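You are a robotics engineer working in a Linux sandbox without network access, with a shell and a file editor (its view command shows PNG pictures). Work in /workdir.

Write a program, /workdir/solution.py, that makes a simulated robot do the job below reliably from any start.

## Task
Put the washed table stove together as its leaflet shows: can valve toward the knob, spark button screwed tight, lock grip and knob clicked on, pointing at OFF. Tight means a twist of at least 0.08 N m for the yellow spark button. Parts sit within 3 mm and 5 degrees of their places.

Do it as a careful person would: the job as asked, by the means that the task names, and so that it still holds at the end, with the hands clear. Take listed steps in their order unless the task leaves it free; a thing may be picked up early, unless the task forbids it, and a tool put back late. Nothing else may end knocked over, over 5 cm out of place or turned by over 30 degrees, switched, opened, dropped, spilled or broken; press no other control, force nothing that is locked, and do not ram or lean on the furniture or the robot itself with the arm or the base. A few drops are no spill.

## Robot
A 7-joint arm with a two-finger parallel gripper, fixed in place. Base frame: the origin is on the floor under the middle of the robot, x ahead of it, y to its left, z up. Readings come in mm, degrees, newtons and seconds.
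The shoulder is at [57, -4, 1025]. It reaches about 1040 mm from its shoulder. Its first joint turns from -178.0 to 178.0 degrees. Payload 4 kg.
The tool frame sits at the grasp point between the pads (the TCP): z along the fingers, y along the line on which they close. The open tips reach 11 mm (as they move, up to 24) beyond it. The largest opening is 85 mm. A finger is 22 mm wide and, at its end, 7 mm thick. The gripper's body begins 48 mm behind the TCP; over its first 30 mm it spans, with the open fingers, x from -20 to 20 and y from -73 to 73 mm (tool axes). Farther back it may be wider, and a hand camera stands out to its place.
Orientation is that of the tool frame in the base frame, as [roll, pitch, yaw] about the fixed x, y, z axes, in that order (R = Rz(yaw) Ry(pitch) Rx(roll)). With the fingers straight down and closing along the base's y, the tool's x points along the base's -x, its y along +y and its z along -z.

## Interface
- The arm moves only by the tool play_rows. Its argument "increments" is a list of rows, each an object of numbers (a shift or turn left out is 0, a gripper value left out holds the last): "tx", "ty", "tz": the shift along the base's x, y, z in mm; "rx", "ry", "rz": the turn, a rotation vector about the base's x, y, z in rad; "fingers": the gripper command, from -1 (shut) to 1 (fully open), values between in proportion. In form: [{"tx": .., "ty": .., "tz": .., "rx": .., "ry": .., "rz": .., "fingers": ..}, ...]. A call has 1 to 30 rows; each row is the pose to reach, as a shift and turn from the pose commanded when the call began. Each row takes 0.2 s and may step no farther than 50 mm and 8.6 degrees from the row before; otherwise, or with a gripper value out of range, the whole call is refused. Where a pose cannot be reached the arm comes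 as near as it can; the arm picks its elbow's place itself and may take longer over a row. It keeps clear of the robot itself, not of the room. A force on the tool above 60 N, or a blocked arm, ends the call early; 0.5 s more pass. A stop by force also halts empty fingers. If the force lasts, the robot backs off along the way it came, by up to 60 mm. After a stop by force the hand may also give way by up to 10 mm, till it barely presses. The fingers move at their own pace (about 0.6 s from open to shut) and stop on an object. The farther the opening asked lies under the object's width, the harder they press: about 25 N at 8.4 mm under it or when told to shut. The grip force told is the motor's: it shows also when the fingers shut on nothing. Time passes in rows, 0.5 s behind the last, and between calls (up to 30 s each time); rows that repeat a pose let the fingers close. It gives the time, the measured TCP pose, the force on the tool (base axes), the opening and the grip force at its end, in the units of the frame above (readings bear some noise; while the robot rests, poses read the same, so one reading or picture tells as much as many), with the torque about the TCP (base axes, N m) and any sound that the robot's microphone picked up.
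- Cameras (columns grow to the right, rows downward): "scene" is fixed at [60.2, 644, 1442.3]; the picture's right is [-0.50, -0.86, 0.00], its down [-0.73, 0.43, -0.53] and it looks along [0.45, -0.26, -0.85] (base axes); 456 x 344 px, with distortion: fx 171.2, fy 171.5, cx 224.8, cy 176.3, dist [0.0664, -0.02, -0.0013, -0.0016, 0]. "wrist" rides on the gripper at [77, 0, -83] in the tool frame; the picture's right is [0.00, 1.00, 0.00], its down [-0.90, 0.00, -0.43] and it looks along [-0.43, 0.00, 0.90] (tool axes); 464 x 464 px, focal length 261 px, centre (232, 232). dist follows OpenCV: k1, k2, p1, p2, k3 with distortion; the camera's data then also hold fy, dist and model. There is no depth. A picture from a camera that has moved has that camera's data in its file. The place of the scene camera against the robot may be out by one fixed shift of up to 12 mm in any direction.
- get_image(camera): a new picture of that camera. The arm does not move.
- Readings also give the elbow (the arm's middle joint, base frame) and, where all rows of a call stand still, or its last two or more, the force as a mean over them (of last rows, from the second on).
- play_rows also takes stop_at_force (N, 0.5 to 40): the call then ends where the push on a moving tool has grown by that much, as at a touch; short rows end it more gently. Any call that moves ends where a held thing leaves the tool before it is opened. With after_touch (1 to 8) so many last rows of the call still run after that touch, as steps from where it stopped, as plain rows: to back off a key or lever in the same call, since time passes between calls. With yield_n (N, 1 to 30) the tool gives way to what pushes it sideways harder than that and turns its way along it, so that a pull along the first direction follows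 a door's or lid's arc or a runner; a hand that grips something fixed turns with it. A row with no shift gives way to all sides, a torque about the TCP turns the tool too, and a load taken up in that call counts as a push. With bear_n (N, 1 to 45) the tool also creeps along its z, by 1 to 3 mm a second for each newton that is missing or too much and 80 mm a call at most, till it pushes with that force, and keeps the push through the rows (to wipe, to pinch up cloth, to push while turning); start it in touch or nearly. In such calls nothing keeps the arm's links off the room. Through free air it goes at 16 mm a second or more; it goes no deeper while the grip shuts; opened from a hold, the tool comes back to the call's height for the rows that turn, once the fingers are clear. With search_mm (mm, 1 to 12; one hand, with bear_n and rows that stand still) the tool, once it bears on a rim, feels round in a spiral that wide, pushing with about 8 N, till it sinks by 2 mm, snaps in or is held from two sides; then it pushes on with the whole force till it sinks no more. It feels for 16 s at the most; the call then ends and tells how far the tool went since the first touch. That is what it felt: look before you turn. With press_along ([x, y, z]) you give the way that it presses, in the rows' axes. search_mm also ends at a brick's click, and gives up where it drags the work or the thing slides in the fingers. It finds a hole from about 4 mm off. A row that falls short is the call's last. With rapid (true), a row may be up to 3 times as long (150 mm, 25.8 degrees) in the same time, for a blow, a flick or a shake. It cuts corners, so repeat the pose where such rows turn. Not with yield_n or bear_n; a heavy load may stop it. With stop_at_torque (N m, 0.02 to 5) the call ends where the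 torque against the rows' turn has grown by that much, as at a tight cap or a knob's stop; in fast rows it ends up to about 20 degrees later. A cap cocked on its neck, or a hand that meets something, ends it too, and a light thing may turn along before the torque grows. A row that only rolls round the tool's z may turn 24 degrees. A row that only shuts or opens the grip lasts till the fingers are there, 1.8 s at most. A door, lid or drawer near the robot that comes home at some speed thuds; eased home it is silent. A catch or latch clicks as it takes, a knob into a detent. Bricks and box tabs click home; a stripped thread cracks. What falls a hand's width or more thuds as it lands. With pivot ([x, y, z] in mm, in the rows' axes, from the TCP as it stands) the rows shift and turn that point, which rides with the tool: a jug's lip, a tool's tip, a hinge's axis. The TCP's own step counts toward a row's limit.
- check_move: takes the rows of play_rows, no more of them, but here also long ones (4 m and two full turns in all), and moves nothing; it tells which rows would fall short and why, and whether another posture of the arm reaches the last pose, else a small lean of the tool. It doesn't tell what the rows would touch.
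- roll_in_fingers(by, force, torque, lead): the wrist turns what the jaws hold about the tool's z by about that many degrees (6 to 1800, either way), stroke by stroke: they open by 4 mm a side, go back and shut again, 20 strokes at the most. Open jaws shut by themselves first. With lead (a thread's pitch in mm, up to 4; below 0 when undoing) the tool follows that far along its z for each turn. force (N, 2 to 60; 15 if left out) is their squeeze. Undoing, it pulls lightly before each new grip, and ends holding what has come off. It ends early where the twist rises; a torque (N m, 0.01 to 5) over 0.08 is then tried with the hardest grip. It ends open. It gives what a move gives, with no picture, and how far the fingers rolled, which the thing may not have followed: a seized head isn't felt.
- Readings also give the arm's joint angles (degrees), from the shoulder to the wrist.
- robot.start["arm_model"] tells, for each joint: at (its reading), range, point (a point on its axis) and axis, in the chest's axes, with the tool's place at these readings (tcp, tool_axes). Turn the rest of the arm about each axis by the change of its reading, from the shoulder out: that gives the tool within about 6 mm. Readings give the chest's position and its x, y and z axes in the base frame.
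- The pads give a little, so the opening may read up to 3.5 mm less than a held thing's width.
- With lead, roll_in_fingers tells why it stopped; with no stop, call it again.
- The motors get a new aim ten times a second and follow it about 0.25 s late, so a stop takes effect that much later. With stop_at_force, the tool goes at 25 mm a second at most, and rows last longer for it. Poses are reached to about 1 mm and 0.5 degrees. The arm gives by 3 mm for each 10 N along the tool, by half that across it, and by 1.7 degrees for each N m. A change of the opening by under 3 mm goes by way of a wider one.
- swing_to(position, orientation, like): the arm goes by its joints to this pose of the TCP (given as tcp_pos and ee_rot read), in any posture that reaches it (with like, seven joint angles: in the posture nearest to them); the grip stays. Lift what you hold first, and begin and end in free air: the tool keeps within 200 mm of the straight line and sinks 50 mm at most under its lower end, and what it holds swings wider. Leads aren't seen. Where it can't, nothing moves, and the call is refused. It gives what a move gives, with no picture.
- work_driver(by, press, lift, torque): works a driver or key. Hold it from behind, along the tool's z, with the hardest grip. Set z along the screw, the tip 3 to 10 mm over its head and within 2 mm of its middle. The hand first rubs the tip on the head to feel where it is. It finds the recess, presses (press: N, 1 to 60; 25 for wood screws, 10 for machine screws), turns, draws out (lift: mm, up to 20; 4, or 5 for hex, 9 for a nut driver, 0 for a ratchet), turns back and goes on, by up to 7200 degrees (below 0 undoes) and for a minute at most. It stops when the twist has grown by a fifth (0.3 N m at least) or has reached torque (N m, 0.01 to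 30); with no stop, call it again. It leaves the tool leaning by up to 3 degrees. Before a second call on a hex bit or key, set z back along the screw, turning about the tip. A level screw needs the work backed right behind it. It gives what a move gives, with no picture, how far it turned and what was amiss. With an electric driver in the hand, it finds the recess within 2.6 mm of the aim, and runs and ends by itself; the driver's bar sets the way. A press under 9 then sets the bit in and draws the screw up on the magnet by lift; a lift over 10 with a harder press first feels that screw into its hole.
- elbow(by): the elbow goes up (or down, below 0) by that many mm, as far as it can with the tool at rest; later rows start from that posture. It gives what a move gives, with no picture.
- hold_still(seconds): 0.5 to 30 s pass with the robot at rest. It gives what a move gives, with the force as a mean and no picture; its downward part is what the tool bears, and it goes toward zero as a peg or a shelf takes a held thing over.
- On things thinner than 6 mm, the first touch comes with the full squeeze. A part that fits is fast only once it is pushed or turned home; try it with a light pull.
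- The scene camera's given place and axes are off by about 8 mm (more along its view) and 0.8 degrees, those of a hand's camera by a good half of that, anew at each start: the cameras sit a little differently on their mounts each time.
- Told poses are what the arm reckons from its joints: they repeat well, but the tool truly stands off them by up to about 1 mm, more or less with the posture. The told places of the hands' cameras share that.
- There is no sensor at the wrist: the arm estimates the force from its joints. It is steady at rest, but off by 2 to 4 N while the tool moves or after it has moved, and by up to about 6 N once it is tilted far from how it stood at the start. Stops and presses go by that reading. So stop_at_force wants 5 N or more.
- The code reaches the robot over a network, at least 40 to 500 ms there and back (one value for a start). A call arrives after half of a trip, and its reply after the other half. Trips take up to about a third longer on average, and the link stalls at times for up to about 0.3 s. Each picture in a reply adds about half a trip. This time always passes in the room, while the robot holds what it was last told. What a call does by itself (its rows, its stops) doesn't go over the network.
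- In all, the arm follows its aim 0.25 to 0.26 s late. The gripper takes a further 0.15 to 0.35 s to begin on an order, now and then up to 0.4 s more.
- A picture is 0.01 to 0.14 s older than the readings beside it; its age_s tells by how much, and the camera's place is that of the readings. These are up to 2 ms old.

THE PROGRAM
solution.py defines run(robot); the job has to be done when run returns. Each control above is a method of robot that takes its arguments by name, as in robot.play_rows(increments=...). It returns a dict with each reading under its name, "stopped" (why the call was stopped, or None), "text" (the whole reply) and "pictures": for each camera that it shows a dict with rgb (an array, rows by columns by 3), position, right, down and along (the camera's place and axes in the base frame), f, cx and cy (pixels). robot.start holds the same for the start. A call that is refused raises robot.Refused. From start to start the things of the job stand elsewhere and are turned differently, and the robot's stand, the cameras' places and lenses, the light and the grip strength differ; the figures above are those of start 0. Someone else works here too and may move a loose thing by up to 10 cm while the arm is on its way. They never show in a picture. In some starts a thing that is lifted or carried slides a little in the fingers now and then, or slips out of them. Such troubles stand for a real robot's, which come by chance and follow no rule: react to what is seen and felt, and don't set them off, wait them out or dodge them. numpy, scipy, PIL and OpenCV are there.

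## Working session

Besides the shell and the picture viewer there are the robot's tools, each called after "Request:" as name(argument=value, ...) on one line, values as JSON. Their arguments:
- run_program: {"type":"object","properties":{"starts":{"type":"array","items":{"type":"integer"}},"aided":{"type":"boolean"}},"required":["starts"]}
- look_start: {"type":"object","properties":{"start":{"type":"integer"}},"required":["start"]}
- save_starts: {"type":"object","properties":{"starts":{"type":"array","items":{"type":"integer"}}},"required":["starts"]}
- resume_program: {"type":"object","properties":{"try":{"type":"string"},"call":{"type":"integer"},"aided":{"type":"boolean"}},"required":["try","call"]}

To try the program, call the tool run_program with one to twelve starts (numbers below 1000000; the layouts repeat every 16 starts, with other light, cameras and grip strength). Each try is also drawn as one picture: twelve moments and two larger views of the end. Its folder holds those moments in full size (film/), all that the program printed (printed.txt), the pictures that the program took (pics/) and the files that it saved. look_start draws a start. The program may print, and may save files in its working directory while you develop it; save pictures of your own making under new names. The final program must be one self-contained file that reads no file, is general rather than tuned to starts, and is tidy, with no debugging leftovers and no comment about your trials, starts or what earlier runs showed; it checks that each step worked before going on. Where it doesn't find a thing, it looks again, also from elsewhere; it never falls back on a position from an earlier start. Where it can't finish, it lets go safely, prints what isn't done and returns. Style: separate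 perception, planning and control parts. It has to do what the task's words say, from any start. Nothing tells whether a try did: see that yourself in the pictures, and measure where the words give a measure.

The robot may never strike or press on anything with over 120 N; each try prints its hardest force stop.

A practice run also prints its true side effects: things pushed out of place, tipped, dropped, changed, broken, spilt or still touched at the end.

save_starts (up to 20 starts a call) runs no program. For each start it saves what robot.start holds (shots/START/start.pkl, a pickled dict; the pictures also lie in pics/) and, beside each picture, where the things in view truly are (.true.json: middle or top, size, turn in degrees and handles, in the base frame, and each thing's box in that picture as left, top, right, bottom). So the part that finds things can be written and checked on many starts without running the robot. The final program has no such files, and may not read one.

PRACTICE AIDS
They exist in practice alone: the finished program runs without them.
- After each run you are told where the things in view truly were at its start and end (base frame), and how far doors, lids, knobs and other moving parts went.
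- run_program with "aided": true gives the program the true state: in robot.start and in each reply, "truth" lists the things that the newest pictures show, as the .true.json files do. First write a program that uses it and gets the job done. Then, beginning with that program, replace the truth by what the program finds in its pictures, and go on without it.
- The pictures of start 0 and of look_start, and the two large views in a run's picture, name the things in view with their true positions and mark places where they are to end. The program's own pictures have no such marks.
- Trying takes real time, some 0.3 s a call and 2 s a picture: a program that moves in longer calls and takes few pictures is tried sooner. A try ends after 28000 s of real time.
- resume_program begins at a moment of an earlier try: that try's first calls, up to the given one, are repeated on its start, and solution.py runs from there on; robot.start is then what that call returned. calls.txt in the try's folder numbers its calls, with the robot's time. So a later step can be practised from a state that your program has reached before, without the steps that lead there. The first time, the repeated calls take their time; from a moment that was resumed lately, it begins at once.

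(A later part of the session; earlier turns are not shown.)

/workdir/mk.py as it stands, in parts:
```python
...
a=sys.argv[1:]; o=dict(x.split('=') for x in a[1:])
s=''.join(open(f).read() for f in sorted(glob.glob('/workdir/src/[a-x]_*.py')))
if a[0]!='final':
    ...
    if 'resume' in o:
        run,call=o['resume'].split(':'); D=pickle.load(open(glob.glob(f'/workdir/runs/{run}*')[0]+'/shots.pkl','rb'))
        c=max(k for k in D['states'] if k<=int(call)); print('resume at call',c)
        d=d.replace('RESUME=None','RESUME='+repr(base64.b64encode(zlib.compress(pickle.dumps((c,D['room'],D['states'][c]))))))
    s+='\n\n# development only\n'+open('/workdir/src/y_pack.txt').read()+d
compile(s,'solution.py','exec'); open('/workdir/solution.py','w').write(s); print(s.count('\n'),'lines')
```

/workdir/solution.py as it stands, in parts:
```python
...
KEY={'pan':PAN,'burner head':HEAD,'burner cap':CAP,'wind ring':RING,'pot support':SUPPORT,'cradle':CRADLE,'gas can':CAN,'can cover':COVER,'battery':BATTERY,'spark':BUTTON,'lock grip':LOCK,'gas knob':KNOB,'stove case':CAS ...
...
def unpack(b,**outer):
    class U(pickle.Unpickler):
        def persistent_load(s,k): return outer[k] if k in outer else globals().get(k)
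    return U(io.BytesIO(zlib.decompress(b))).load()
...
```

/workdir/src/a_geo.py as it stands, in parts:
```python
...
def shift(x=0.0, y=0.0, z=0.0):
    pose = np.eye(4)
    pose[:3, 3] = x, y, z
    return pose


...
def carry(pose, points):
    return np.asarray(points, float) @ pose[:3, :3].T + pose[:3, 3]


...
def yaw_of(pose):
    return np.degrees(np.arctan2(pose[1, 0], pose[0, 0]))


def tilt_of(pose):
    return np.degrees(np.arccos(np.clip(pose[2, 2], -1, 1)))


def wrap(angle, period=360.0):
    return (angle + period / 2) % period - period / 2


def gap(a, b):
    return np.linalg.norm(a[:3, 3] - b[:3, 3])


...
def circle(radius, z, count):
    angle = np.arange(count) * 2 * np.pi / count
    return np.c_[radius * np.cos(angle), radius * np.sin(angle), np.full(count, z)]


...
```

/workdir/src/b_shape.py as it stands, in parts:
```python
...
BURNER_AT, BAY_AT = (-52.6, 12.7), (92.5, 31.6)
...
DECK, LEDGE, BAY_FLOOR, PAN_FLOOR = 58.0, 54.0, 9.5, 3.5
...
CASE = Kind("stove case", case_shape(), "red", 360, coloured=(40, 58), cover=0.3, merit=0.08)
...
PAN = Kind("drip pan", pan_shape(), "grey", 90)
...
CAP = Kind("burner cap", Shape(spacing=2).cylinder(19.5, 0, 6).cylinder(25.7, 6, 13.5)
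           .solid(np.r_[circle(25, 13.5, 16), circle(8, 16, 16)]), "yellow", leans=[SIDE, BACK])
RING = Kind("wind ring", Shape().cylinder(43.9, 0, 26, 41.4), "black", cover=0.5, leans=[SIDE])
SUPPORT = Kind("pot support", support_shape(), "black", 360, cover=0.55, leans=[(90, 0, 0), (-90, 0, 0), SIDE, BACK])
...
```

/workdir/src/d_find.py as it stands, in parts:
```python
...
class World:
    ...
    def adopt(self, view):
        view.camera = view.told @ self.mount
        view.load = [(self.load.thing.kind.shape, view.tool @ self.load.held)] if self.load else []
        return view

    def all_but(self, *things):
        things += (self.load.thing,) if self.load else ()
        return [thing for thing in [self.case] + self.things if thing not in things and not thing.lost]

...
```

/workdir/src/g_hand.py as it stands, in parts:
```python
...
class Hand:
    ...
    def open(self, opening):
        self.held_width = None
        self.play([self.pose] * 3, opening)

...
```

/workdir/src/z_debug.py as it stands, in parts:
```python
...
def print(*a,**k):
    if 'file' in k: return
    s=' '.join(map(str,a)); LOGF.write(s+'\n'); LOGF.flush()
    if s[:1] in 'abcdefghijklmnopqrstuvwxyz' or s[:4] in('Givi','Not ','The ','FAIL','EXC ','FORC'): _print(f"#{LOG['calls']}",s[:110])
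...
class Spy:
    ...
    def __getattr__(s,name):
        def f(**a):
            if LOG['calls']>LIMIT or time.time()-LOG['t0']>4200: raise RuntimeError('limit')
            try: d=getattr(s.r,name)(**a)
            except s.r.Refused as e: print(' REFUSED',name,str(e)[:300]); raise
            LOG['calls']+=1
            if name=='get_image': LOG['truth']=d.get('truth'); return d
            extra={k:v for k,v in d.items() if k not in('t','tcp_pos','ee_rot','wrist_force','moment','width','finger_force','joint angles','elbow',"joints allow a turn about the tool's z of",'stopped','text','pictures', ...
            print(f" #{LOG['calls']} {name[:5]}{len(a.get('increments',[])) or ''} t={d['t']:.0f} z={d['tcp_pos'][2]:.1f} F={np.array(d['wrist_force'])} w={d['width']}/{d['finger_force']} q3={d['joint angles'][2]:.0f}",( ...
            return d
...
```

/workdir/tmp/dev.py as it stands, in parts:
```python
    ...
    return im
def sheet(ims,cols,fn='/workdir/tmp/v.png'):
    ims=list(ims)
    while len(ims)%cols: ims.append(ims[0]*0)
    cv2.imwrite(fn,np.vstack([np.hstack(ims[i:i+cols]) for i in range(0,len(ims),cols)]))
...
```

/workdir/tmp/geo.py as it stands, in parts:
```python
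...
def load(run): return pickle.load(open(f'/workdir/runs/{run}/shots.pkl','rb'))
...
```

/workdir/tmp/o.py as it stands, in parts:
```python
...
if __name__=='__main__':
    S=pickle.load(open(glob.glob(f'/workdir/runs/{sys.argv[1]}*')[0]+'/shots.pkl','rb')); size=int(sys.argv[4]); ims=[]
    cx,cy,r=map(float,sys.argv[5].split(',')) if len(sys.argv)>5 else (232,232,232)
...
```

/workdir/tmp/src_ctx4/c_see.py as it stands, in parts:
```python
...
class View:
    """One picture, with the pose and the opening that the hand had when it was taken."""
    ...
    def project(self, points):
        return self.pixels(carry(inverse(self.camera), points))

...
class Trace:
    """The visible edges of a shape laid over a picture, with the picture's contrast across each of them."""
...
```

```bash
cd /workdir && sed -n '286,345p' runs/018_start23/log.txt | cut -c1-220; cat > tmp/dev2.py <<'EOF'
import pickle,sys,os,glob,json
for f in sorted(glob.glob('/workdir/src/[a-x]_*.py'))+['/workdir/src/y_pack.txt']: exec(open(f).read())
np.set_printoptions(precision=2,suppress=True,linewidth=200)
def r1(x): return np.round(np.array(x,float),1).tolist()
def r2(x): return np.round(np.array(x,float),2).tolist()
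class Run:
    def __init__(s,name):
        s.dir=glob.glob(f'/workdir/runs/{name}*')[0]; s.D=pickle.load(open(s.dir+'/shots.pkl','rb')); s.S=s.D['shots']
        s.files=sorted((f for f in glob.glob(s.dir+'/pics/*.png') if not os.path.basename(f).startswith('000')),key=lambda f:int(os.path.basename(f).split('_')[0]))
        s.idx={x['call']:i for i,x in enumerate(s.S)}; s.room=None if s.D['room'] is None or s.D['room'] is False else s.D['room'].astype(float)
        s.calls=list(s.idx)
    def pic(s,call):
        f=s.files[s.idx[call]]; d=json.load(open(f[:-4]+'.json')); d['rgb']=cv2.imread(f)[:,:,::-1].copy()
        assert np.abs(np.array(d['position'])-s.S[s.idx[call]]['told'][:3,3]).max()<0.3
        return d
    def world(s,call,after=False):
        i=s.idx[call]+after; b=s.S[i]['world'] if i<len(s.S) else s.D['last']
        if b is None: b=next(x['world'] for x in s.S if x['world'])
        return unpack(b,room=s.room)
    def view(s,call,W=None):
        x=s.S[s.idx[call]]; v=View(s.pic(call),x['tool'],x['opening']); v.truth=x['truth']
        return (W or s.world(call)).adopt(v) if x['camera']=='wrist' else v
    def job(s,call):
        return unpack(s.D['states'][max(k for k in s.D['states'] if k<=call)],room=s.room)
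def sheet(ims,cols,fn='/workdir/tmp/v.png'):
    ims=list(ims)
    while len(ims)%cols: ims.append(ims[0]*0)
    cv2.imwrite(fn,np.vstack([np.hstack(ims[i:i+cols]) for i in range(0,len(ims),cols)]))
def draw(v,items,size=464,crop=(232,232,232),label='',hiders=None):
    cx,cy,r=crop; sc=size/(2*r); M=np.array([[sc,0,-(cx-r)*sc],[0,sc,-(cy-r)*sc]])
    im=cv2.warpAffine((255*(v.colour[:,:,::-1]/255)**.6).astype(np.uint8),M,(size,size),flags=cv2.INTER_CUBIC)
    for kind,pose in items:
        h=[(k.shape,p) for k,p in items if p is not pose and gap(p,pose)<300]
        for q in Trace(v,v.camera,kind.shape,pose,h,1).pixels:
            cv2.circle(im,tuple(((M@[*q,1])*16).astype(int).tolist()),14,(255,255,0) if kind is CASE else (255,0,255) if kind is SUPPORT else (0,255,0),-1,cv2.LINE_AA,4)
    cv2.putText(im,label,(5,16),0,0.5,(0,255,255),1); return im
def truth_of(v,kind,mid):
    c=[t for t in v.truth or [] for k,K in KEY.items() if k in t['name'] and K is kind]
    return min(c,key=lambda t:np.linalg.norm(mid-t['centre'])) if c else None
EOF
cat > tmp/p.py <<'EOF'
# p.py run calls cols size [cx,cy,r | @x,y,z,r (stove frame)] [raw]
from dev2 import *
R=Run(sys.argv[1]); ims=[]; a=sys.argv[5:]
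for c in map(int,sys.argv[2].split(',')):
    W0,W=R.world(c),R.world(c,True); v=R.view(c); crop=(232,232,232)
    if a and a[0][0]=='@':
        *p,r=map(float,a[0][1:].split(',')); P=carry(W.case.pose,p); crop=(*v.project(P),r*v.focal/np.linalg.norm(P-v.camera[:3,3]))
    elif a and a[0]!='raw': crop=tuple(map(float,a[0].split(',')))
    items=[(t.kind,t.pose) for t in W.all_but() if not(W0.load and W.things.index(t) ==W0.things.index(W0.load.thing) if t is not W.case else False)]
    if W0.load: items.append((W0.load.thing.kind,v.tool@(W.load or W0.load).held))
    ims.append(draw(v,[] if 'raw' in a else items,int(sys.argv[4]),crop,f"#{c} {R.S[R.idx[c]]['tag']}"))
sheet(ims,int(sys.argv[3]))
EOF
cat > lg.sh <<'EOF'
#!/bin/bash
# lg.sh run [from to]: events, or all lines between two calls
f=$(ls -d /workdir/runs/$1* | head -1)/log.txt
if [ -n "$2" ]; then awk -v a=$2 -v b=$3 '/^ #[0-9]+/{n=substr($1,2)+0} n>=a&&n<=b' $f | cut -c1-${W:-190}
else grep -v "^ #\|^   [a-z]\|^  insert\|REFIT burner head False .0.0" $f | uniq | sed 's/np.float64//g' | cut -c1-${W:-190}; fi
EOF
chmod +x lg.sh
```

```text
PLAN #182 pot support 1s cost 2.2 grip 0.6 w11.5/29.5 lean 30>30 tilt 0>0 drop 0  [34.7, -249.1, 24.0]
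 #183 play_13 t=308 z=900.3 F=[-1.1 -0.9  1.5] w=29.6/0.1 q3=6  
 #184 pic
   refit pot support True [0.8, 1.0] [1.3, -0.2, 0.0, 0.0, 0.0, -0.7] err [-0.3, 0.6, 0.6] tilt 0.0/0
 #185 play_4 t=310 z=826.5 F=[-1.3 -0.6  1.7] w=29.6/0.1 q3=7  
 #186 pic
   refit pot support True [0.8, 1.0] [0.1, 0.2, 0.0, 0.0, 0.0, -0.0] err [-0.5, 0.5, 0.6] tilt 0.0/0
 #187 play_2 t=312 z=821.3 F=[-0.6 -0.8  0.4] w=29.6/0.1 q3=7  
 #188 play_8 t=314 z=789.9 F=[-1.5 -1.1  2. ] w=29.6/0.1 q3=7  
 #189 play_3 t=316 z=790.3 F=[-1.1 -1.1  2.8] w=12.0/38.8 q3=7  
 #190 pic
   refit pot support True [0.56, 1.0] [-0.0, -0.4, 0.0, -0.0, 0.0, -0.6] err [-1.2, 0.8, 0.6] tilt 0.0/1
 #191 play_4 t=318 z=805.3 F=[-0.1 -1.3 -1.3] w=12.0/38.7 q3=7  
 #192 play_2 t=319 z=814.8 F=[-1.8 -1.  -0.8] w=12.0/38.2 q3=7  
 #193 play_14 t=322 z=892.4 F=[-1.7 -1.4 -0.4] w=12.0/38.8 q3=-1  
 #194 pic
   held n=47 0.34/0.51 [-0.0, -0.0, -0.0] 0.0deg over seat [0.3, 0.9, 40.9] err [-0.6, -0.1, 5.0] tilt 0.4/5
   refit stove case True [0.72, 1.0] [-0.2, 0.3, 0.0, 0.0, 0.0, 0.1] err [-0.3, -0.2, 3.5] tilt 0.0/0
   refit stove case True [0.72, 1.0] [-0.2, 0.3, 0.0, 0.0, 0.0, 0.1] err [-0.3, 0.2, 3.5] tilt 0.0/0
   refit drip pan True [0.73, 1.0] [-0.3, -0.0, -0.0, 0.0, -0.0, -0.1] err [-1.1, -0.1, 0.6] tilt 0.1/0
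 #195 play_2 t=324 z=876.3 F=[ 0.3 -0.5 -0.6] w=12.0/38.5 q3=1  
 #196 pic
   held n=47 0.48/0.62 [0.0, -0.0, 0.0] 0.0deg over seat [0.3, -0.3, 25.5] err [-0.8, -0.8, 5.6] tilt 0.3/4
   refit stove case True [0.72, 1.0] [-0.1, 0.4, 0.0, 0.0, 0.0, 0.0] err [-0.3, -0.2, 3.5] tilt 0.0/0
   refit stove case True [0.73, 1.0] [-0.2, 0.4, 0.0, 0.0, 0.0, 0.1] err [-0.1, 0.2, 3.5] tilt 0.0/0
   refit drip pan True [0.76, 1.0] [-0.2, -0.1, 0.0, 0.0, -0.0, -0.1] err [-1.1, -0.0, 0.6] tilt 0.1/0
 #197 play_2 t=325 z=867.1 F=[-0.2 -1.2 -1.6] w=12.0/38.9 q3=1  
 #198 play_12 t=327 z=866.5 F=[-0.2 -1.7 -2.1] w=12.0/38.8 q3=1 stopped in row 6: the force on the tool changed by as much as was aske 
 #199 pic
   SLID n=47 0.42/0.63 [8.5, -0.1, 6.3] 18.9deg over seat [-4.2, 0.6, 5.2] err [-5.2, 0.1, -3.7] tilt 19.0/5
 #200 play_6 t=330 z=869.3 F=[ 0.3  0.7 -0.6] w=12.0/38.6 q3=10  
 #201 play_12 t=332 z=859.5 F=[-1.3 -1.5  1.8] w=12.0/38.2 q3=10 stopped in row 11: the force on the tool changed by as much as was ask 
 #202 pic
   held n=47 0.48/0.55 [0.0, -0.0, 0.0] 0.0deg over seat [-1.0, 0.3, 6.2] err [-3.0, -0.2, -5.7] tilt 0.4/15
 #203 play_5 t=334 z=868.7 F=[-1.2 -1.   0.3] w=12.0/39.2 q3=10  
 #204 play_12 t=337 z=859.7 F=[ 0.9 -2.2  2.3] w=12.0/38.6 q3=10 stopped in row 11: the force on the tool changed by as much as was ask 
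 #205 pic
   held n=47 0.44/0.51 [0.0, -0.0, 0.0] 0.0deg over seat [0.3, 0.1, 6.9] err [-2.7, -0.4, -5.0] tilt 0.6/15
 #206 play_5 t=340 z=869.2 F=[-0.8 -1.8  0.7] w=12.0/38.4 q3=10  
 #207 play_12 t=342 z=865.9 F=[-0.4 -2.   1.5] w=12.0/38.9 q3=10 stopped in row 8: the force on the tool changed by as much as was aske 
 #208 pic
   held n=47 0.43/0.52 [0.0, -0.0, 0.0] 0.0deg over seat [0.4, 1.8, 12.7] err [-2.6, -0.6, -5.2] tilt 0.4/15
 #209 play_4 t=344 z=868.4 F=[-0.6  0.7  0.1] w=12.0/39.3 q3=10  
 #210 play_12 t=346 z=866.0 F=[ 0.4 -0.8  1.2] w=12.0/38.8 q3=10 stopped in row 7: the force on the tool changed by as much as was aske 
 #211 pic
   held n=47 0.50/0.56 [0.0, 0.0, 0.0] 0.0deg over seat [0.0, -0.8, 12.6] err [-3.0, -0.3, -5.3] tilt 0.5/14
  INSERT pot support False 14 calls
 #212 play_4 t=348 z=880.8 F=[-0.8 -1.3  0.5] w=12.0/38.8 q3=9  
 #213 play_2 t=349 z=894.7 F=[-0.8 -1.1 -0.2] w=12.0/39.0 q3=9  
  FIND_STOVE_AGAIN #213
 #214 pic
 #215 play_15 t=354 z=1005.1 F=[ 0.3 -2.2 -1.1] w=12.0/39.0 q3=33  
 REFUSED swing_to it found no way there; nothing moved
pot support: the robot refused: it found no way there; nothing moved
  LET_GO #215
 #216 play_4 t=355 z=1020.0 F=[-1.7 -1.8 -1.9] w=12.0/38.7 q3=38  
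 #217 play_2 t=356 z=1020.0 F=[-0.9 -1.9 -0.9] w=12.0/38.7 q3=38  
 REFUSED swing_to it found no way there; nothing moved
 #218 play_30 t=364 z=869.7 F=[ 0.1 -0.8  0.8] w=12.0/39.1 q3=34  
 #219 play_10 t=366 z=820.1 F=[-0.7 -2.5  0.1] w=12.0/38.5 q3=33  
```

```bash
cd /workdir && ./lg.sh 018_start23 214 226 | uniq | head -30; cd tmp && OMP_NUM_THREADS=1 python p.py 018_start23 190,194,196,199,202,208 3 420 232,330,130
```

```text
 #214 pic
 #215 play_15 t=354 z=1005.1 F=[ 0.3 -2.2 -1.1] w=12.0/39.0 q3=33  
 REFUSED swing_to it found no way there; nothing moved
pot support: the robot refused: it found no way there; nothing moved
  LET_GO #215
 #216 play_4 t=355 z=1020.0 F=[-1.7 -1.8 -1.9] w=12.0/38.7 q3=38  
 #217 play_2 t=356 z=1020.0 F=[-0.9 -1.9 -0.9] w=12.0/38.7 q3=38  
 REFUSED swing_to it found no way there; nothing moved
 #218 play_30 t=364 z=869.7 F=[ 0.1 -0.8  0.8] w=12.0/39.1 q3=34  
 #219 play_10 t=366 z=820.1 F=[-0.7 -2.5  0.1] w=12.0/38.5 q3=33  
 #220 play_3 t=368 z=820.2 F=[-0.7 -2.6  1.1] w=16.8/0.0 q3=33  {'heard': 'thud, thud, thud, thud'}
 #221 play_4 t=369 z=835.6 F=[ 0.6 -1.6 -0.3] w=16.8/0.0 q3=33  {'heard': 'thud'}
 #222 play_5 t=371 z=916.4 F=[-2.3 -1.8 -0.2] w=16.8/0.2 q3=35  
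  REVIEW #222
 #223 swing t=373 z=916.2 F=[-0.8 -3.   0. ] w=16.8/0.1 q3=16  
 REFUSED swing_to it found no way there; nothing moved
pot support: the robot refused: it found no way there; nothing moved
  SEEK #223
  REVIEW #223
 #224 play_23 t=378 z=939.3 F=[-0.1 -1.4 -0.3] w=85.2/0.0 q3=50  
 REFUSED swing_to it found no way there; nothing moved
pot support: the robot refused: it found no way there; nothing moved
  SEEK #224
  REVIEW #224
 REFUSED swing_to it found no way there; nothing moved
pot support: the robot refused: it found no way there; nothing moved
  SEEK #224
  REVIEW #224
 REFUSED swing_to it found no way there; nothing moved
pot support: the robot refused: it found no way there; nothing moved
```

View /workdir/tmp/v.png

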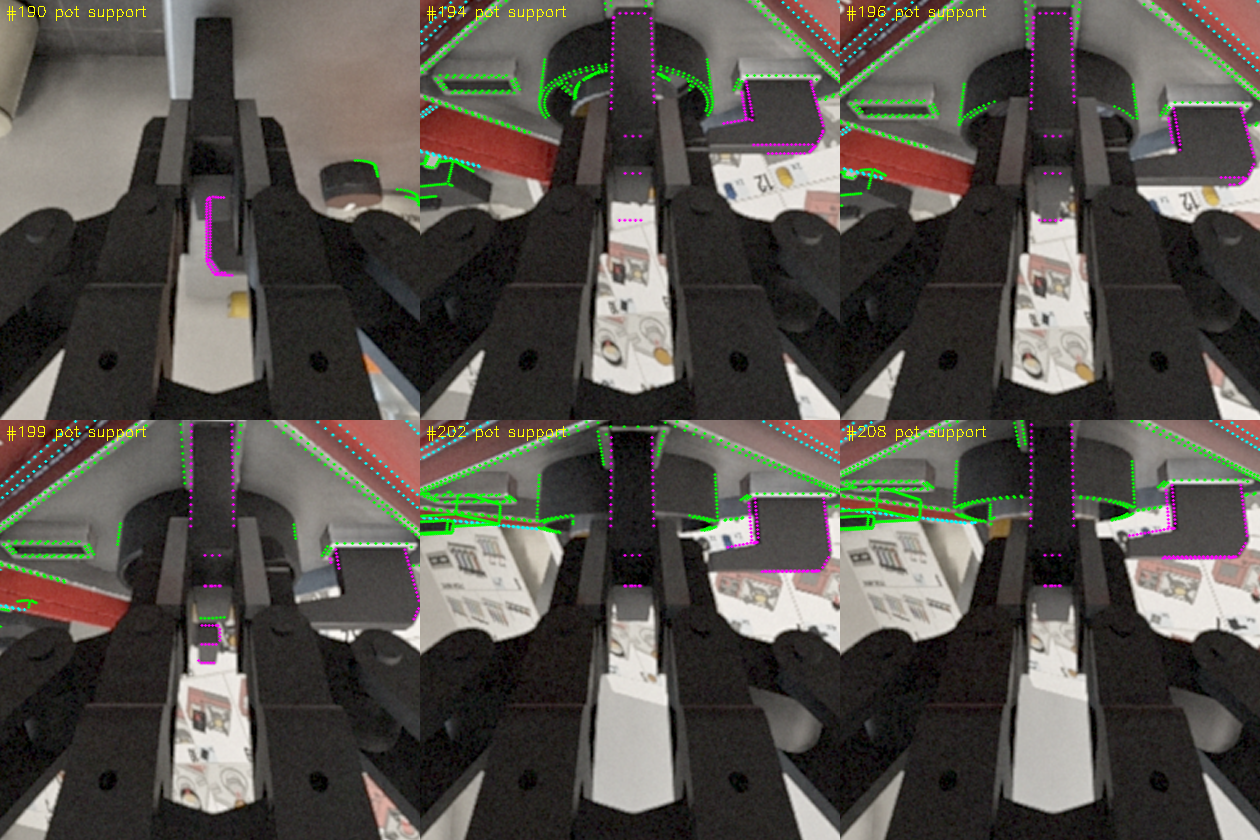

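```bash
cd /workdir && for n in 16 17 19 21 22 25 26 27 28 29 31; do echo "== $n"; ./lg.sh 018_start$n | grep -v "^PLAN\|MOUNT\|^end\|REVIEW"; done
```

```text
== 16
   REFIT drip pan False [0.21, 1.0] [0.4, 1.8, 0.0, 0.0, 0.0, -0.7] err [-41.7, -36.1, -0.3] tilt 0.0/0
drip pan: it is not where it was
  LET_GO #29
   REFIT drip pan False [0.25, 1.0] [9.3, 2.6, 0.0, 0.0, 0.0, -0.6] err [-41.7, -36.1, -0.3] tilt 0.0/0
   RECOVER drip pan True 6s seats [(0.01), (0.01), (0.01), (0.02)] [(0.93, 0), (0.93, 0), (0.93, 0), (0.93, 0), (0.93, 0), (0.92, 0)] at [-267.5, 47.8, 8.9] err [0.1, -0.1, -0.3] tilt 0.0/0
   SLID n=167 0.64/0.78 [0.5, 0.0, 1.1] 3.7deg over seat [-0.3, 0.7, 1.0] err [-0.7, 0.4, 0.6] tilt 3.6/1
pot support: the fingers did not get hold of it
  LET_GO #192
  INSERT pot support True 8 calls
   REFIT gas can False [0.29, 0.05] [2.0, -2.6, 0.0, 0.0, 0.0, 0.0] err [-2.6, 6.4, -0.5] tilt 0.0/0
gas can: it is not where it was
  LET_GO #281
   REFIT stove case False [0.44, 1.0] [-0.0, 0.0, 0.0, 0.0, 0.0, 0.0] err [0.2, -0.7, 2.7] tilt 0.0/0
== 17
  INSERT pot support True 8 calls
  INSERT pot support True 8 calls
   SLID n=91 0.58/0.86 [0.8, 0.2, 1.0] 3.3deg over seat [1.3, 1.5, 4.5] err [-0.1, -1.4, -0.8] tilt 4.1/4
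   SLID n=91 0.49/0.85 [0.8, 0.1, 0.5] 3.3deg over seat [1.7, 1.8, 4.7] err [0.2, -1.1, -0.7] tilt 3.7/4
  INSERT can cover True 8 calls
  INSERT spark button False 14 calls
  FIND_STOVE_AGAIN #362
  INSERT lock grip True 8 calls
== 19
   REFIT pot support False [0.44, 1.0] [0.1, -0.1, 0.0, 0.0, -0.0, -0.1] err [0.1, 0.1, 0.1] tilt 0.0/0
  INSERT pot support True 8 calls
  SEEK #292
   RECOVER battery True 4s seats [(0.42)] [(0.07, 90), (0.07, 90), (0.07, 90), (0.01, 81), (0.01, 32), (0.01, 94)] at [61.7, -74.2, 55.3] err [25.4, 238.9, 30.4] tilt 0.0/0
  INSERT spark button True 11 calls
   SITS spark button False [0.69, 1.0] [0.4, 0.1] [0.83, 1.0] [2.9, 2.3] err [-0.3, 0.6, 0.1] tilt 0.0/0
== 21
   REFIT pot support False [0.36, 1.0] [0.1, 0.1, -0.0, -0.0, -0.0, 0.1] err [0.7, -0.6, 0.0] tilt 0.0/0
   REFIT stove case False [0.28, 1.0] [-0.0, 0.0, 0.0, 0.0, 0.0, 0.0] err [-0.9, -1.1, 2.9] tilt 0.0/0
   REFIT can cover False [0.36, 1.0] [0.2, 0.3, -0.0, -0.1, 0.0, 0.2] err [-4.0, -1.3, -0.5] tilt 0.0/0
   SLID n=133 0.63/0.77 [1.0, 0.2, -0.4] 0.5deg over seat [-1.0, -1.2, 24.5] err [-3.2, -4.4, 0.1] tilt 0.5/0
   SLID n=133 0.51/0.79 [0.2, 0.5, -0.3] 0.6deg over seat [-0.5, 0.0, -0.2] err [-3.7, -5.2, 0.3] tilt 0.5/0
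   RECOVER can cover True 2s seats [(0.03), (0.06)] [(0.87, 0), (0.87, 0), (0.87, 0), (0.87, 0), (0.87, 0), (0.87, 0)] at [328.5, 29.1, 22.5] err [-1.3, -1.2, 0.5] tilt 0.0/0
   RECOVER lock grip True 1s seats [] [(0.89, 0), (0.89, 0), (0.88, 0), (0.88, 0), (0.88, 0), (0.73, 180)] at [327.8, -116.7, 12.3] err [-1.3, -1.5, 0.3] tilt 0.0/0
   SITS spark button False [0.75, 1.0] [0.4, 0.1] [0.9, 1.0] [3.3, 2.0] err [-0.1, -1.5, 0.0] tilt 0.0/0
   REFIT lock grip False [0.46, 0.76] [-0.3, -0.1, 0.0, -0.0, -0.0, 0.0] err [-2.2, -1.5, -0.7] tilt 0.0/1
== 22
   REFIT stove case False [0.51, 0.5] [0.1, -0.2, 0.0, 0.0, 0.0, -0.0] err [-0.7, 0.5, 1.8] tilt 0.0/0
  FIND_STOVE_AGAIN #43
   REFIT stove case False [0.47, 0.5] [0.1, -0.0, 0.0, 0.0, 0.0, -0.1] err [-1.1, 0.4, 1.8] tilt 0.0/0
   REFIT stove case False [0.48, 0.5] [0.0, 0.1, 0.0, 0.0, 0.0, -0.1] err [-1.1, 0.4, 1.8] tilt 0.0/0
   SITS pot support False [0.45, 1.0] [0.3, 0.3] [0.5, 1.0] [1.2, 1.8] err [-0.5, -0.9, -1.4] tilt 0.3/0
   RECOVER pot support True 7s seats [(0.19), (0.66), (0.2), (0.4)] [(0.66, 1), (0.66, 1), (0.65, 1), (0.65, 1), (0.65, 1), (0.65, 1)] at [-100.8, 60.3, 85.9] err [-0.3, -0.3, -1.3] tilt 0.3
   SITS gas can False [0.89, 1.0] [2.8, 0.4] [0.88, 1.0] [3.1, 0.3] err [0.9, 2.0, -0.0] tilt 90.0/90
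   RECOVER gas can True 2s seats [(0.83)] [(0.85, 90), (0.85, 90), (0.84, 90), (0.84, 90), (0.66, 89), (0.45, 85)] at [92.7, 29.0, 44.8] err [-1.0, -0.3, -0.3] tilt 90.2/90
   SITS gas can False [0.83, 1.0] [2.7, 0.2] [0.84, 1.0] [2.9, 0.2] err [0.8, 1.8, -0.0] tilt 90.0/90
   RECOVER gas can True 2s seats [(0.83)] [(0.85, 90), (0.85, 90), (0.84, 90), (0.84, 90), (0.66, 89), (0.45, 85)] at [92.7, 29.0, 44.8] err [-1.0, -0.3, -0.3] tilt 90.2/90
== 25
  INSERT pot support True 5 calls
  SEEK #244
   RECOVER gas can False 4s seats [(0.0)] [(0.1, 39), (0.09, 63), (0.06, 63), (0.05, 41), (0.04, 58), (0.02, 119)] at [-0.3, -0.3, 64.8] err [-82.6, 271.8, -0.3] tilt 0.0/0
   RECOVER gas can False 3s seats [(0.0)] [(0.07, 128), (0.07, 33), (0.06, 120), (0.05, 128), (0.04, 39), (0.04, 114)] at [-0.0, -0.1, 64.8] err [-82.6, 271.8, -0.3] tilt 0.0/0
   RECOVER gas can False 4s seats [(0.0)] [(0.06, 90), (0.06, 90), (0.06, 90), (0.06, 90), (0.02, 35), (0.02, 38)] at [-0.7, 0.1, 64.8] err [-82.6, 271.8, -0.3] tilt 0.0/0
   RECOVER gas can True 2s seats [(0.0)] [(0.78, 0), (0.78, 0), (0.78, 0), (0.34, 7), (0.28, 98), (0.26, 11)] at [239.7, -154.6, 64.8] err [0.3, -0.6, -0.3] tilt 0.0/0
   REFIT gas can False [0.45, 1.0] [-0.0, 0.2, -0.0, 0.0, -0.0, 0.0] err [0.5, 0.1, -0.3] tilt 0.0/0
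gas can: it slipped out of the fingers
  LET_GO #282
   RECOVER gas can True 1s seats [(0.0)] [(0.82, 0), (0.82, 0), (0.82, 0), (0.82, 0), (0.82, 0), (0.29, 12)] at [235.3, -137.5, 64.8] err [0.8, 0.2, -0.3] tilt 0.0/0
   SLID n=133 0.51/0.83 [-0.1, 0.1, 2.8] 0.2deg over seat [-0.5, 0.1, 68.2] err [1.2, -0.7, -0.4] tilt 0.3/0
   SLID n=133 0.50/0.78 [0.9, 0.1, -0.2] 3.4deg over seat [0.6, 1.3, 4.6] err [1.4, -0.4, -1.0] tilt 4.0/4
   SLID n=133 0.52/0.76 [0.7, -0.1, -0.3] 2.4deg over seat [1.4, 2.0, 6.3] err [1.1, -0.7, -0.3] tilt 2.9/3
   SLID n=133 0.51/0.72 [-1.2, 0.0, -0.3] 4.2deg over seat [-1.3, -1.0, 5.0] err [0.5, -0.7, -0.6] tilt 4.4/4
   SLID n=133 0.42/0.77 [-0.1, 0.6, 0.1] 0.7deg over seat [1.9, -1.4, 8.3] err [0.7, -1.2, -0.3] tilt 0.8/2
   SLID n=133 0.37/0.81 [-0.0, -1.1, -0.5] 1.5deg over seat [-1.7, 1.3, 8.0] err [1.0, -0.4, -0.6] tilt 1.8/2
  INSERT can cover False 14 calls
  FIND_STOVE_AGAIN #346
  INSERT lock grip True 8 calls
== 26
   REFIT stove case False [0.0, 1.0] [0.0, 0.0, 0.0, 0.0, 0.0, 0.0] err [0.8, -0.1, 2.5] tilt 0.0/0
   REFIT stove case False [0.33, 1.0] [0.1, 0.0, 0.0, 0.0, 0.0, -0.0] err [0.8, -0.1, 2.5] tilt 0.0/0
   REFIT stove case False [0.4, 1.0] [0.1, 0.4, 0.0, 0.0, 0.0, 0.0] err [0.6, -0.4, 2.5] tilt 0.0/0
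  FIND_STOVE_AGAIN #189
   REFIT stove case False [0.45, 1.0] [0.2, 0.3, 0.0, 0.0, 0.0, 0.0] err [0.3, 0.1, 2.5] tilt 0.0/0
   REFIT stove case False [0.43, 1.0] [0.3, 0.3, 0.0, 0.0, 0.0, 0.0] err [0.3, 0.1, 2.5] tilt 0.0/0
  INSERT can cradle True 9 calls
  INSERT lock grip True 8 calls
  INSERT gas knob True 8 calls
== 27
   REFIT burner head False [0.12, 1.0] [-2.0, 0.9, 0.0, 0.0, 0.0, 0.0] err [-32.3, 21.0, -0.7] tilt 0.0/0
burner head: it is not where it was
  LET_GO #53
   REFIT burner head False [0.17, 1.0] [-4.0, -7.7, 0.0, 0.0, 0.0, 0.0] err [-32.3, 21.0, -0.7] tilt 0.0/0
   RECOVER burner head True 2s seats [(0.49)] [(0.92, 0), (0.92, 0), (0.92, 0), (0.92, 0), (0.91, 0), (0.63, 24)] at [-295.1, -226.5, 16.9] err [-0.8, -0.7, -0.7] tilt 0.0/0
   REFIT burner cap False [0.44, 1.0] [-0.2, 0.3, 0.0, 0.0, -0.0, 0.0] err [0.4, -1.4, -0.5] tilt 0.0/0
   REFIT burner head False [0.4, 0.74] [0.1, 0.2, -0.0, 0.0, 0.0, 0.0] err [-0.4, -1.0, -0.7] tilt 0.1/0
   REFIT pot support False [0.41, 1.0] [-0.1, -0.1, 0.0, 0.0, -0.0, -0.2] err [-0.3, -0.7, -0.5] tilt 0.0/0
  INSERT pot support True 5 calls
   SLID n=94 0.42/0.84 [0.7, -0.0, 0.7] 3.4deg over seat [1.0, 1.2, 5.1] err [0.2, -1.2, -0.9] tilt 3.9/4
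   SLID n=94 0.57/0.84 [0.8, 0.0, 0.6] 3.7deg over seat [1.4, 1.5, 4.8] err [-0.4, -0.9, -1.2] tilt 4.2/4
  INSERT can cover True 8 calls
   SLID n=96 0.42/0.79 [0.4, 0.6, -0.4] 1.2deg over seat [-0.7, -0.0, 37.4] err [-0.1, -1.9, -0.9] tilt 1.5/1
  INSERT battery True 5 calls
   SLID n=104 0.46/0.84 [-0.3, 0.1, -0.5] 5.6deg over seat [-0.1, 0.9, 9.0] err [-0.2, 0.1, -0.6] tilt 5.7/6
  INSERT spark button True 14 calls
   SITS spark button False [0.71, 1.0] [0.3, 0.1] [0.87, 1.0] [2.8, 2.1] err [-0.3, 0.1, -0.5] tilt 0.0/0
  INSERT gas knob True 8 calls
== 28
   REFIT stove case False [0.0, 0.5] [0.0, 0.0, 0.0, 0.0, 0.0, 0.0] err [-0.0, -0.3, 2.4] tilt 0.0/0
   REFIT stove case False [0.0, 0.33] [0.0, 0.0, 0.0, 0.0, 0.0, 0.0] err [-0.0, -0.3, 2.4] tilt 0.0/0
   REFIT stove case False [0.0, 0.5] [0.0, 0.0, 0.0, 0.0, 0.0, 0.0] err [-0.0, -0.3, 2.4] tilt 0.0/0
  INSERT pot support True 5 calls
   REFIT stove case False [0.39, 1.0] [0.0, 0.0, 0.0, 0.0, 0.0, -0.0] err [-0.5, -0.1, 2.4] tilt 0.0/0
   REFIT gas knob False [0.45, 1.0] [0.1, -0.1, 0.0, 0.0, -0.0, -0.1] err [-0.1, -0.2, -0.3] tilt 0.0/0
== 29
  INSERT pot support True 14 calls
  INSERT gas knob True 8 calls
== 31
   REFIT stove case False [0.48, 0.5] [0.1, -0.2, 0.0, 0.0, 0.0, 0.2] err [0.2, -1.0, 3.1] tilt 0.0/0
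   REFIT stove case False [0.33, 1.0] [0.0, 0.0, 0.0, 0.0, 0.0, 0.0] err [-0.5, -1.6, 3.1] tilt 0.0/0
   REFIT stove case False [0.42, 1.0] [0.2, 0.3, 0.0, 0.0, 0.0, 0.0] err [-0.5, -1.6, 3.1] tilt 0.0/0
  FIND_STOVE_AGAIN #184
   SLID n=85 0.63/0.82 [-0.8, 0.4, 3.6] 1.8deg over seat [139.5, -141.2, 148.0] err [-0.9, -0.6, -0.4] tilt 1.9/2
   SLID n=85 0.36/0.83 [3.4, -0.9, -3.6] 4.3deg over seat [3.3, 1.7, 45.4] err [2.0, 0.6, 3.0] tilt 4.4/0
   SLID n=85 0.53/0.77 [3.8, -0.9, -4.4] 5.3deg over seat [3.8, 1.5, 28.5] err [6.4, 2.5, 7.1] tilt 5.9/4
   SLID n=85 0.58/0.83 [2.7, -0.6, -3.0] 1.1deg over seat [2.8, 1.5, 21.6] err [9.8, 2.6, 9.2] tilt 0.7/10
   SLID n=85 0.59/0.79 [3.7, -0.8, -4.6] 5.1deg over seat [7.3, 1.9, 25.5] err [14.2, 4.1, 13.1] tilt 5.4/9
  INSERT pot support False 14 calls
  FIND_STOVE_AGAIN #212
   SLID n=85 0.43/0.67 [1.1, -1.4, 7.4] 19.2deg over seat [-0.6, 1.0, 33.4] err [14.2, 5.2, 4.0] tilt 18.9/14
   SLID n=85 0.47/0.67 [1.2, 0.9, -10.1] 19.4deg over seat [-0.0, -0.3, 33.9] err [12.7, 4.7, 19.5] tilt 19.6/6
   SLID n=85 0.59/0.76 [0.7, 0.8, 3.5] 1.0deg over seat [2.6, 1.4, 21.7] err [17.3, 3.5, 9.2] tilt 0.5/12
   SLID n=85 0.36/0.66 [-6.9, -1.9, 3.8] 21.1deg over seat [-7.1, -0.1, 19.7] err [9.6, 5.0, 7.2] tilt 20.7/11
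   SLID n=85 0.16/0.72 [4.1, 1.0, -6.8] 21.0deg over seat [3.6, 2.9, 30.8] err [11.3, 4.0, 18.3] tilt 21.0/2
  INSERT pot support False 38 calls
pot support: it does not go in
  LET_GO #262
   SLID n=85 0.22/0.46 [1.9, 2.2, -1.9] 3.4deg over seat [146.8, -406.7, -3.4] err [10.5, 16.4, 14.2] tilt 2.1/22
   REFIT pot support False [0.41, 1.0] [0.1, 3.7, -0.0, -0.0, -0.0, -1.4] err [0.8, 6.7, 7.2] tilt 0.0/57
   RECOVER pot support True 30s seats [(0.0), (0.26)] [(0.86, 56), (0.86, 56), (0.6, 54), (0.6, 54), (0.59, 70), (0.59, 69)] at [277.6, -258.1, 17.0] err [-0.8, -0.8, 0.2] tilt 56.6/57
   REFIT stove case False [0.3, 1.0] [0.6, 0.3, 0.0, 0.0, 0.0, 0.1] err [-1.7, -1.3, 3.1] tilt 0.0/0
  FIND_STOVE_AGAIN #302
   SLID n=82 0.36/0.73 [2.1, -1.0, -2.6] 9.3deg over seat [2.8, 0.4, 26.6] err [1.8, 0.9, 3.2] tilt 9.6/0
   SLID n=82 0.35/0.71 [1.0, -1.0, -2.0] 5.8deg over seat [1.8, 1.2, 16.9] err [3.3, 2.3, 4.5] tilt 5.9/9
   SLID n=82 0.36/0.68 [2.1, -1.3, 4.2] 14.4deg over seat [2.8, 1.2, 11.6] err [4.3, 3.3, -0.9] tilt 14.7/15
   SLID n=82 0.26/0.64 [-0.6, 1.8, -4.6] 5.7deg over seat [0.1, -2.4, 17.5] err [4.7, 1.7, 5.0] tilt 5.3/2
   SLID n=82 0.52/0.69 [0.7, -0.9, -0.8] 1.2deg over seat [0.2, 2.0, 17.8] err [5.7, 3.1, 5.4] tilt 1.0/6
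  INSERT pot support False 14 calls
  FIND_STOVE_AGAIN #330
   SLID n=82 0.14/0.55 [-3.2, 1.0, 3.4] 4.1deg over seat [205.7, -209.5, 148.0] err [1.3, 1.6, 2.6] tilt 3.0/6
   SLID n=82 0.54/0.75 [-7.4, 0.3, 0.1] 20.9deg over seat [129.0, -140.4, 148.4] err [-5.5, -0.3, 2.9] tilt 23.9/6
  INSERT pot support False 38 calls
pot support: it does not go in
  LET_GO #380
   SLID n=82 0.55/0.76 [0.8, -0.1, 1.2] 2.5deg over seat [-152.1, -109.5, -36.5] err [5.3, -1.6, 4.1] tilt 2.6/16
   REFIT pot support False [0.41, 1.0] [-1.5, 1.9, 0.0, 0.0, 0.0, -1.2] err [13.3, -3.4, 0.2] tilt 0.0/0
   RECOVER pot support True 5s seats [(0.27), (0.15)] [(0.81, 0), (0.81, 0), (0.81, 0), (0.81, 0), (0.81, 0), (0.51, 9)] at [-155.4, -222.7, 24.0] err [-0.6, -1.1, 0.2] tilt 0.0/0
   SLID n=81 0.36/0.78 [8.2, -0.9, -2.2] 15.0deg over seat [7.9, 1.7, 43.8] err [8.0, 1.7, 2.3] tilt 14.9/0
   REFIT stove case False [0.45, 1.0] [0.2, 0.0, 0.0, 0.0, 0.0, 0.0] err [-0.3, 0.1, 3.1] tilt 0.0/0
  FIND_STOVE_AGAIN #425
   SLID n=81 0.41/0.77 [-4.2, 0.9, 2.9] 5.8deg over seat [135.4, -141.1, 149.4] err [3.5, -0.3, -2.0] tilt 5.7/15
   SLID n=81 0.59/0.83 [-1.6, -0.2, 4.4] 8.8deg over seat [-2.3, 0.2, 36.7] err [1.2, -0.0, 1.2] tilt 8.8/11
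  INSERT can cover True 8 calls
  INSERT spark button True 5 calls
```

```bash
cd /workdir && cat runs/018_start22/printed.txt | cut -c1-300 | tail -5; ls shots/3 shots/3/pics start0 start0/pics; python -c "
import json;d=json.load(open('shots/3/pics/000_scene.true.json'));print(json.dumps(d)[:2500])"; cat > tmp/judge.py <<'EOF'
# judge.py run-prefix : last truth of each part in the stove frame against the nominal seats (aided runs)
from dev2 import *
for d in sorted(glob.glob(f'/workdir/runs/{sys.argv[1]}*')):
    R=Run(os.path.basename(d)); W=unpack(R.D['last'],room=R.room); out=[]
    last={}
    for x in R.S:
        for t in x['truth'] or []: last[t['name'],t.get('id',t.get('key',''))]=t
    C=W.case.pose
    for th in W.things:
        if not th.seat: continue
        host={CAP:shift(*BURNER_AT,DECK),RING:shift(*BURNER_AT,DECK)}.get(th.kind)
        if th.kind is SUPPORT: host=next(t for t in W.things if t.kind is PAN).seat.pose
        want=C@(host if host is not None else np.eye(4))@th.seat.pose; mid=carry(want,th.kind.middle); best=None
        for x in R.S:
            for t in x['truth'] or []:
                if any(k in t['name'] and K is th.kind for k,K in KEY.items()) and np.linalg.norm(mid-t['centre'])<25: best=t
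        if not best: out.append(th.kind.name[-5:]+':?'); continue
        e=C[:3,:3].T@(np.array(best['centre'])-mid); dy=wrap(best['yaw']-yaw_of(want),th.kind.period) if th.kind.period else 0
        out.append(f"{th.kind.name[-4:]}({e[0]:.1f},{e[1]:.1f},{e[2]:.1f}|{best['tilt']-tilt_of(want):.0f},{dy:.0f})"+('!' if np.linalg.norm(e)>2.2 or abs(dy)>3 else ''))
    print(d[-7:],' '.join(out).replace('-0.0','0').replace('0.0','0').replace('-0,','0,').replace('-0)','0)'))
EOF
cd tmp; OMP_NUM_THREADS=1 python judge.py 018
```

```text
#428 end: cpu 83 wall 1394 rss 290
shots/3:
pics
start.pkl

shots/3/pics:
000_scene.json
000_scene.png
000_scene.true.json
000_wrist.json
000_wrist.png
000_wrist.true.json

start0:
pics

start0/pics:
000_scene.json
000_scene.png
000_wrist.json
000_wrist.png
{"time_s": 0.0, "things": [{"name": "red stove case", "centre": [450.0, 584.0, 777.0], "size": [290.0, 210.0, 74.0], "yaw": -44.0, "tilt": 0, "foot_top_z": [740.0, 814.0], "box": [142, 167, 263, 283]}, {"name": "steel drip pan", "centre": [316.0, 839.0, 749.0], "size": [172.0, 172.0, 18.0], "yaw": 130.0, "tilt": 0, "foot_top_z": [740.0, 758.0], "box": [223, 255, 308, 353]}, {"name": "grey burner head", "centre": [45.0, 672.0, 757.0], "size": [54.0, 54.0, 34.0], "yaw": 50.0, "tilt": 0, "foot_top_z": [740.0, 774.0], "box": [329, 215, 349, 234]}, {"name": "brass burner cap", "centre": [245.0, 522.0, 748.0], "size": [52.0, 52.0, 16.0], "yaw": -15.0, "tilt": 0, "foot_top_z": [740.0, 756.0], "box": [255, 183, 271, 198]}, {"name": "black wind ring", "centre": [220.0, 681.0, 753.0], "size": [88.0, 88.0, 26.0], "yaw": -65.0, "tilt": 0, "foot_top_z": [740.0, 766.0], "box": [268, 223, 298, 253]}, {"name": "pot support", "centre": [212.0, 462.0, 764.0], "size": [58.0, 12.0, 48.0], "yaw": -61.0, "tilt":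 0, "foot_top_z": [740.0, 788.0], "box": [261, 162, 278, 176]}, {"name": "pot support", "centre": [128.0, 557.0, 764.0], "size": [58.0, 12.0, 48.0], "yaw": -78.0, "tilt": 0, "foot_top_z": [740.0, 788.0], "box": [293, 184, 309, 202]}, {"name": "pot support", "centre": [382.0, 385.0, 764.0], "size": [58.0, 12.0, 48.0], "yaw": 150.0, "tilt": 0, "foot_top_z": [740.0, 788.0], "box": [207, 152, 224, 164]}, {"name": "pot support", "centre": [469.0, 336.0, 764.0], "size": [58.0, 12.0, 48.0], "yaw": -134.0, "tilt": 0, "foot_top_z": [740.0, 788.0], "box": [180, 140, 196, 155]}, {"name": "grey can cradle", "centre": [642.0, 423.0, 754.0], "size": [90.0, 132.0, 28.0], "yaw": -44.0, "tilt": 0, "foot_top_z": [740.0, 767.0], "box": [119, 162, 164, 208]}, {"name": "orange gas can", "centre": [550.0, 319.0, 805.0], "size": [65.0, 65.0, 130.0], "yaw": 79.0, "tilt": 0, "foot_top_z": [740.0, 870.0], "box": [146, 129, 176, 160]}, {"name": "black can cover", "centre": [764.0, 359.0, 762.0], "size": [97.0, 140.0, 45.0], "yaw": -60.0, "tilt": 0, "foot_top_z": [740.0, 785.0], "box": [73, 147, 130, 196]}, {"name": "green battery", "centre": [416.0, 250.0, 765.0], "size": [14.0, 14.0, 50.0], "yaw": 20.0, "tilt": 0, "foot_top_z": [740.0, 790.0], "box": [197, 120, 202, 129]}, {"name": "gas knob", "centre": [474.0, 266.0, 749.0], "size": [34.0, 34.0, 19.0], "yaw": -130.0, "tilt": 0, "foot_top_z": [740.0, 759.0], "box": [179, 128, 190, 139]}, {"name": "blue lock grip", "centre": [638.0, 230.0, 752.0],
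start16 ring(-1.3,-2.7,0.7|0,0)! tton(-0.6,-0.1,0.2|0,0)  cap(-1.5,0.1,0.2|0,0)  pan(-1.4,-1.3,0.3|0,0) port(-1.7,-1.4,0.7|0,1)! port(-1.2,-1.1,0.7|0,0) grip(-0.6,-1.1,0.4|0,0) knob(-0.8,-0.8,0.5|0,90)! over(-1.0,0.4,-0.3|0,0) port(-1.2,-1.5,0.7|0,1) port(-0.8,-1.7,0.7|0,1) head(-0.7,-0.5,0.4|0,0)  can(-0.1,-3.1,-0.9|0,0)! adle(-0.9,-1.0,0.1|0,1) tery(-0.6,-0.1,0|0,0)
start17 ring(-1.8,-0.5,0.4|0,0)  pan(-1.1,0.2,0|0,0) tton(-1.0,0.2,-0.1|0,0)  cap(0.4,1.6,-0.1|0,0) port(-1.5,0.6,0.4|0,0) grip(-0.1,0,0.1|0,0) port(-1.4,-0.1,0.4|0,1) knob(-0.3,0.3,0.1|0,89)! port(-1.4,0.5,0.4|0,0) over(-0.1,-0.8,-0.6|0,0) head(-0.4,0.9,0|0,0) port(-0.8,-0.9,0.4|0,1) tery(-1.0,0.2,-0.4|0,0) adle(0.7,-0.1,-0.3|0,0)  can(0,0.5,-1.2|0,0)
start19 ring(0.9,-0.5,0.4|0,0)  cap(0.9,-0.5,-0.1|0,0) tton(0.9,-0.1,-0.1|0,0) port(0.6,-0.1,0.4|0,0)  pan(1.6,0.2,0|0,0) head(0.9,-0.5,0|0,0) port(0.6,0.6,0.4|0,0) knob(0.8,0.2,0.1|0,89)! port(1.3,0.6,0.4|0,0) port(2.0,0.6,0.4|0,0) over(0.9,0,-0.6|0,1) grip(1.4,-0.4,0.1|0,0) adle(-0.5,-1.4,-0.3|0,1)  can(-1.2,0.7,-2.2|1,0)! ttery:?
start21 ring(0.5,0,0.5|0,0) tton(-0.7,0.8,0|0,0)  pan(0.5,1.4,0.1|0,0)  cap(-0.9,1.4,0|0,0) port(0.6,1.3,0.5|0,0) port(0.6,1.5,0.5|0,-1) knob(-0.2,1.0,0.2|0,90)! over(-0.4,1.3,-0.5|0,0) port(-0.4,0.8,0.5|0,0) adle(0.3,0.6,-0.2|0,0) head(-0.9,1.4,0.1|0,0) port(0.3,1.3,0.5|0,0) tery(0,1.5,-0.3|0,0)  can(0.3,0.5,-1.1|0,0) grip(-0.1,1.3,0.2|0,0)
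start22 tton(0.9,-0.4,1.1|0,0)  pan(-0.3,-0.2,1.2|0,0) head(0.4,0.5,1.3|0,0) ring(-0.3,-0.2,1.6|0,0)  cap(1.1,-0.2,1.1|0,0) over(0.6,0.8,0.6|0,0) adle(0.6,0.8,1.0|0,0) grip(0.4,-0.8,1.3|0,0) knob(0.1,-0.1,1.4|0,89)! port(-0.5,-0.4,1.6|0,0) port(-0.2,0,1.6|0,0) port(-0.9,-1.1,1.6|0,0) tery(0.2,0.3,0.9|0,0) port(-0.5,-1.5,1.6|0,-1)!  can(-0.1,-2.8,0|0,0)!
start23 ring(-0.3,1.4,-0.1|0,0)  cap(1.2,0.1,-0.6|0,0)  pan(-0.3,1.4,-0.5|0,0) head(1.2,0.1,-0.5|0,0) port(-0.6,0.4,-0.1|0,-1) port(-0.1,1.8,-0.1|0,0)
start25  cap(-0.9,-0.3,0.1|0,0) ring(-1.5,0.5,0.6|0,0)  pan(-1.7,-0.9,0.2|0,0) knob(-1.0,0,0.3|0,89)! tton(-0.7,-1.0,0.1|0,0) head(-0.9,-0.3,0.2|0,0) over(-1.1,0.1,-0.4|0,0) port(-2.1,-0.7,0.6|0,0)! port(-1.1,-0.8,0.6|0,0) tery(-2.1,-0.9,-0.2|0,0)! port(-1.2,-1.2,0.6|0,0) grip(-1.1,-0.4,0.3|0,0) adle(-0.4,-0.7,-0.1|0,0) port(-1.4,-0.4,0.6|0,0)  can(-0.7,-3.5,-1.0|0,0)!
start26 ring(0,-0.7,0.9|0,0)  pan(0,-0.7,0.5|0,0)  cap(-0.7,0,0.4|0,0) tton(-0.3,-0.2,0.4|0,0) head(0,-0.7,0.5|0,0) port(-0.3,0.5,0.9|0,-1) knob(-0.4,-0.6,0.6|0,90)! port(-0.5,0.3,0.9|0,0) port(0.4,0.3,0.9|0,0) port(0.2,-0.9,0.9|0,0) grip(-0.3,-0.6,0.6|0,0) over(0.4,-0.4,-0.1|0,0) adle(-0.3,0.3,0.2|0,-1) tery(-0.3,-0.2,0.1|0,0)  can(-1.0,-1.8,-0.7|0,0)!
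start27 tton(0,0.1,0.5|0,0) ring(-1.5,-0.6,1.0|0,0) port(-1.6,1.0,1.0|0,-1)  pan(-0.9,0.1,0.6|0,-1) knob(-0.1,-0.1,0.8|0,89)! grip(-0.5,0.7,0.7|0,0)  cap(0.5,1.6,0.5|0,0) port(-2.1,0,1.0|0,-1)! port(-2.4,0.1,1.0|0,-1)! over(0.3,-0.4,0|0,0) port(-1.5,-0.8,1.0|0,-1) head(-0.2,0.9,0.7|0,0) adle(1.0,0.3,0.4|0,-1)  can(0.3,-0.5,-0.6|0,0) tery(0,0.1,0.3|0,0)
start28 knob(-0.4,0.3,0.8|0,90)! ring(0.2,-0.7,1.0|0,0)  cap(-1.3,0.6,0.5|0,0) port(2.0,-0.2,1.0|0,0)!  pan(0.9,0,0.6|0,0) head(-0.6,1.4,0.7|0,0) tton(-0.2,0.3,0.5|0,0) grip(-0.4,0.2,0.7|0,0) port(0.4,0.4,1.0|0,0) port(0.7,-1.1,1.0|0,0) tery(0.4,1.0,0.3|0,0) port(1.2,-1.2,1.0|0,0) over(0.1,1.1,0|0,0)  can(-0.5,-1.1,0.4|0,0) adle(-0.6,0.4,0.4|0,0)
start29 ring(1.2,-1.1,1.1|0,0)  pan(1.2,-1.1,0.7|0,-1)  cap(0.5,-0.3,0.6|0,0) tton(1.0,-0.6,0.6|0,0) port(1.2,0.7,1.1|0,0) over(0.3,-1.4,0.1|0,0) grip(0.7,-0.7,0.8|0,0) knob(0.7,-1.0,0.8|0,90)! port(-1.3,-0.3,1.1|0,0) head(1.2,-1.1,0.7|0,0) port(-0.1,-1.3,1.1|0,-1) port(0.8,-1.6,1.1|0,0) adle(1.1,-0.7,0.4|0,0)  can(1.7,-1.6,-0.5|0,0)! tery(1.7,-1.3,0.3|0,0)
start31  pan(0,0.6,-0.1|0,0) ring(-1.4,0.8,0.3|0,0) tton(-0.4,0.7,-0.2|0,0) port(0.1,-0.3,0.3|0,0) grip(-0.2,0.5,0|0,0) port(-0.3,-0.2,0.3|0,1)  cap(0,0.6,-0.2|0,0) port(0.5,0.8,0.3|0,0) knob(-0.1,0.9,0|0,90)! head(0,0.6,-0.1|0,0) over(-0.3,-0.4,-0.7|0,0) port(0,-1.3,0.3|0,0)  can(1.1,-0.5,-1.3|0,0) adle(1.2,0.9,-0.4|0,0) tery(0.4,1.4,-0.5|0,0)
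```

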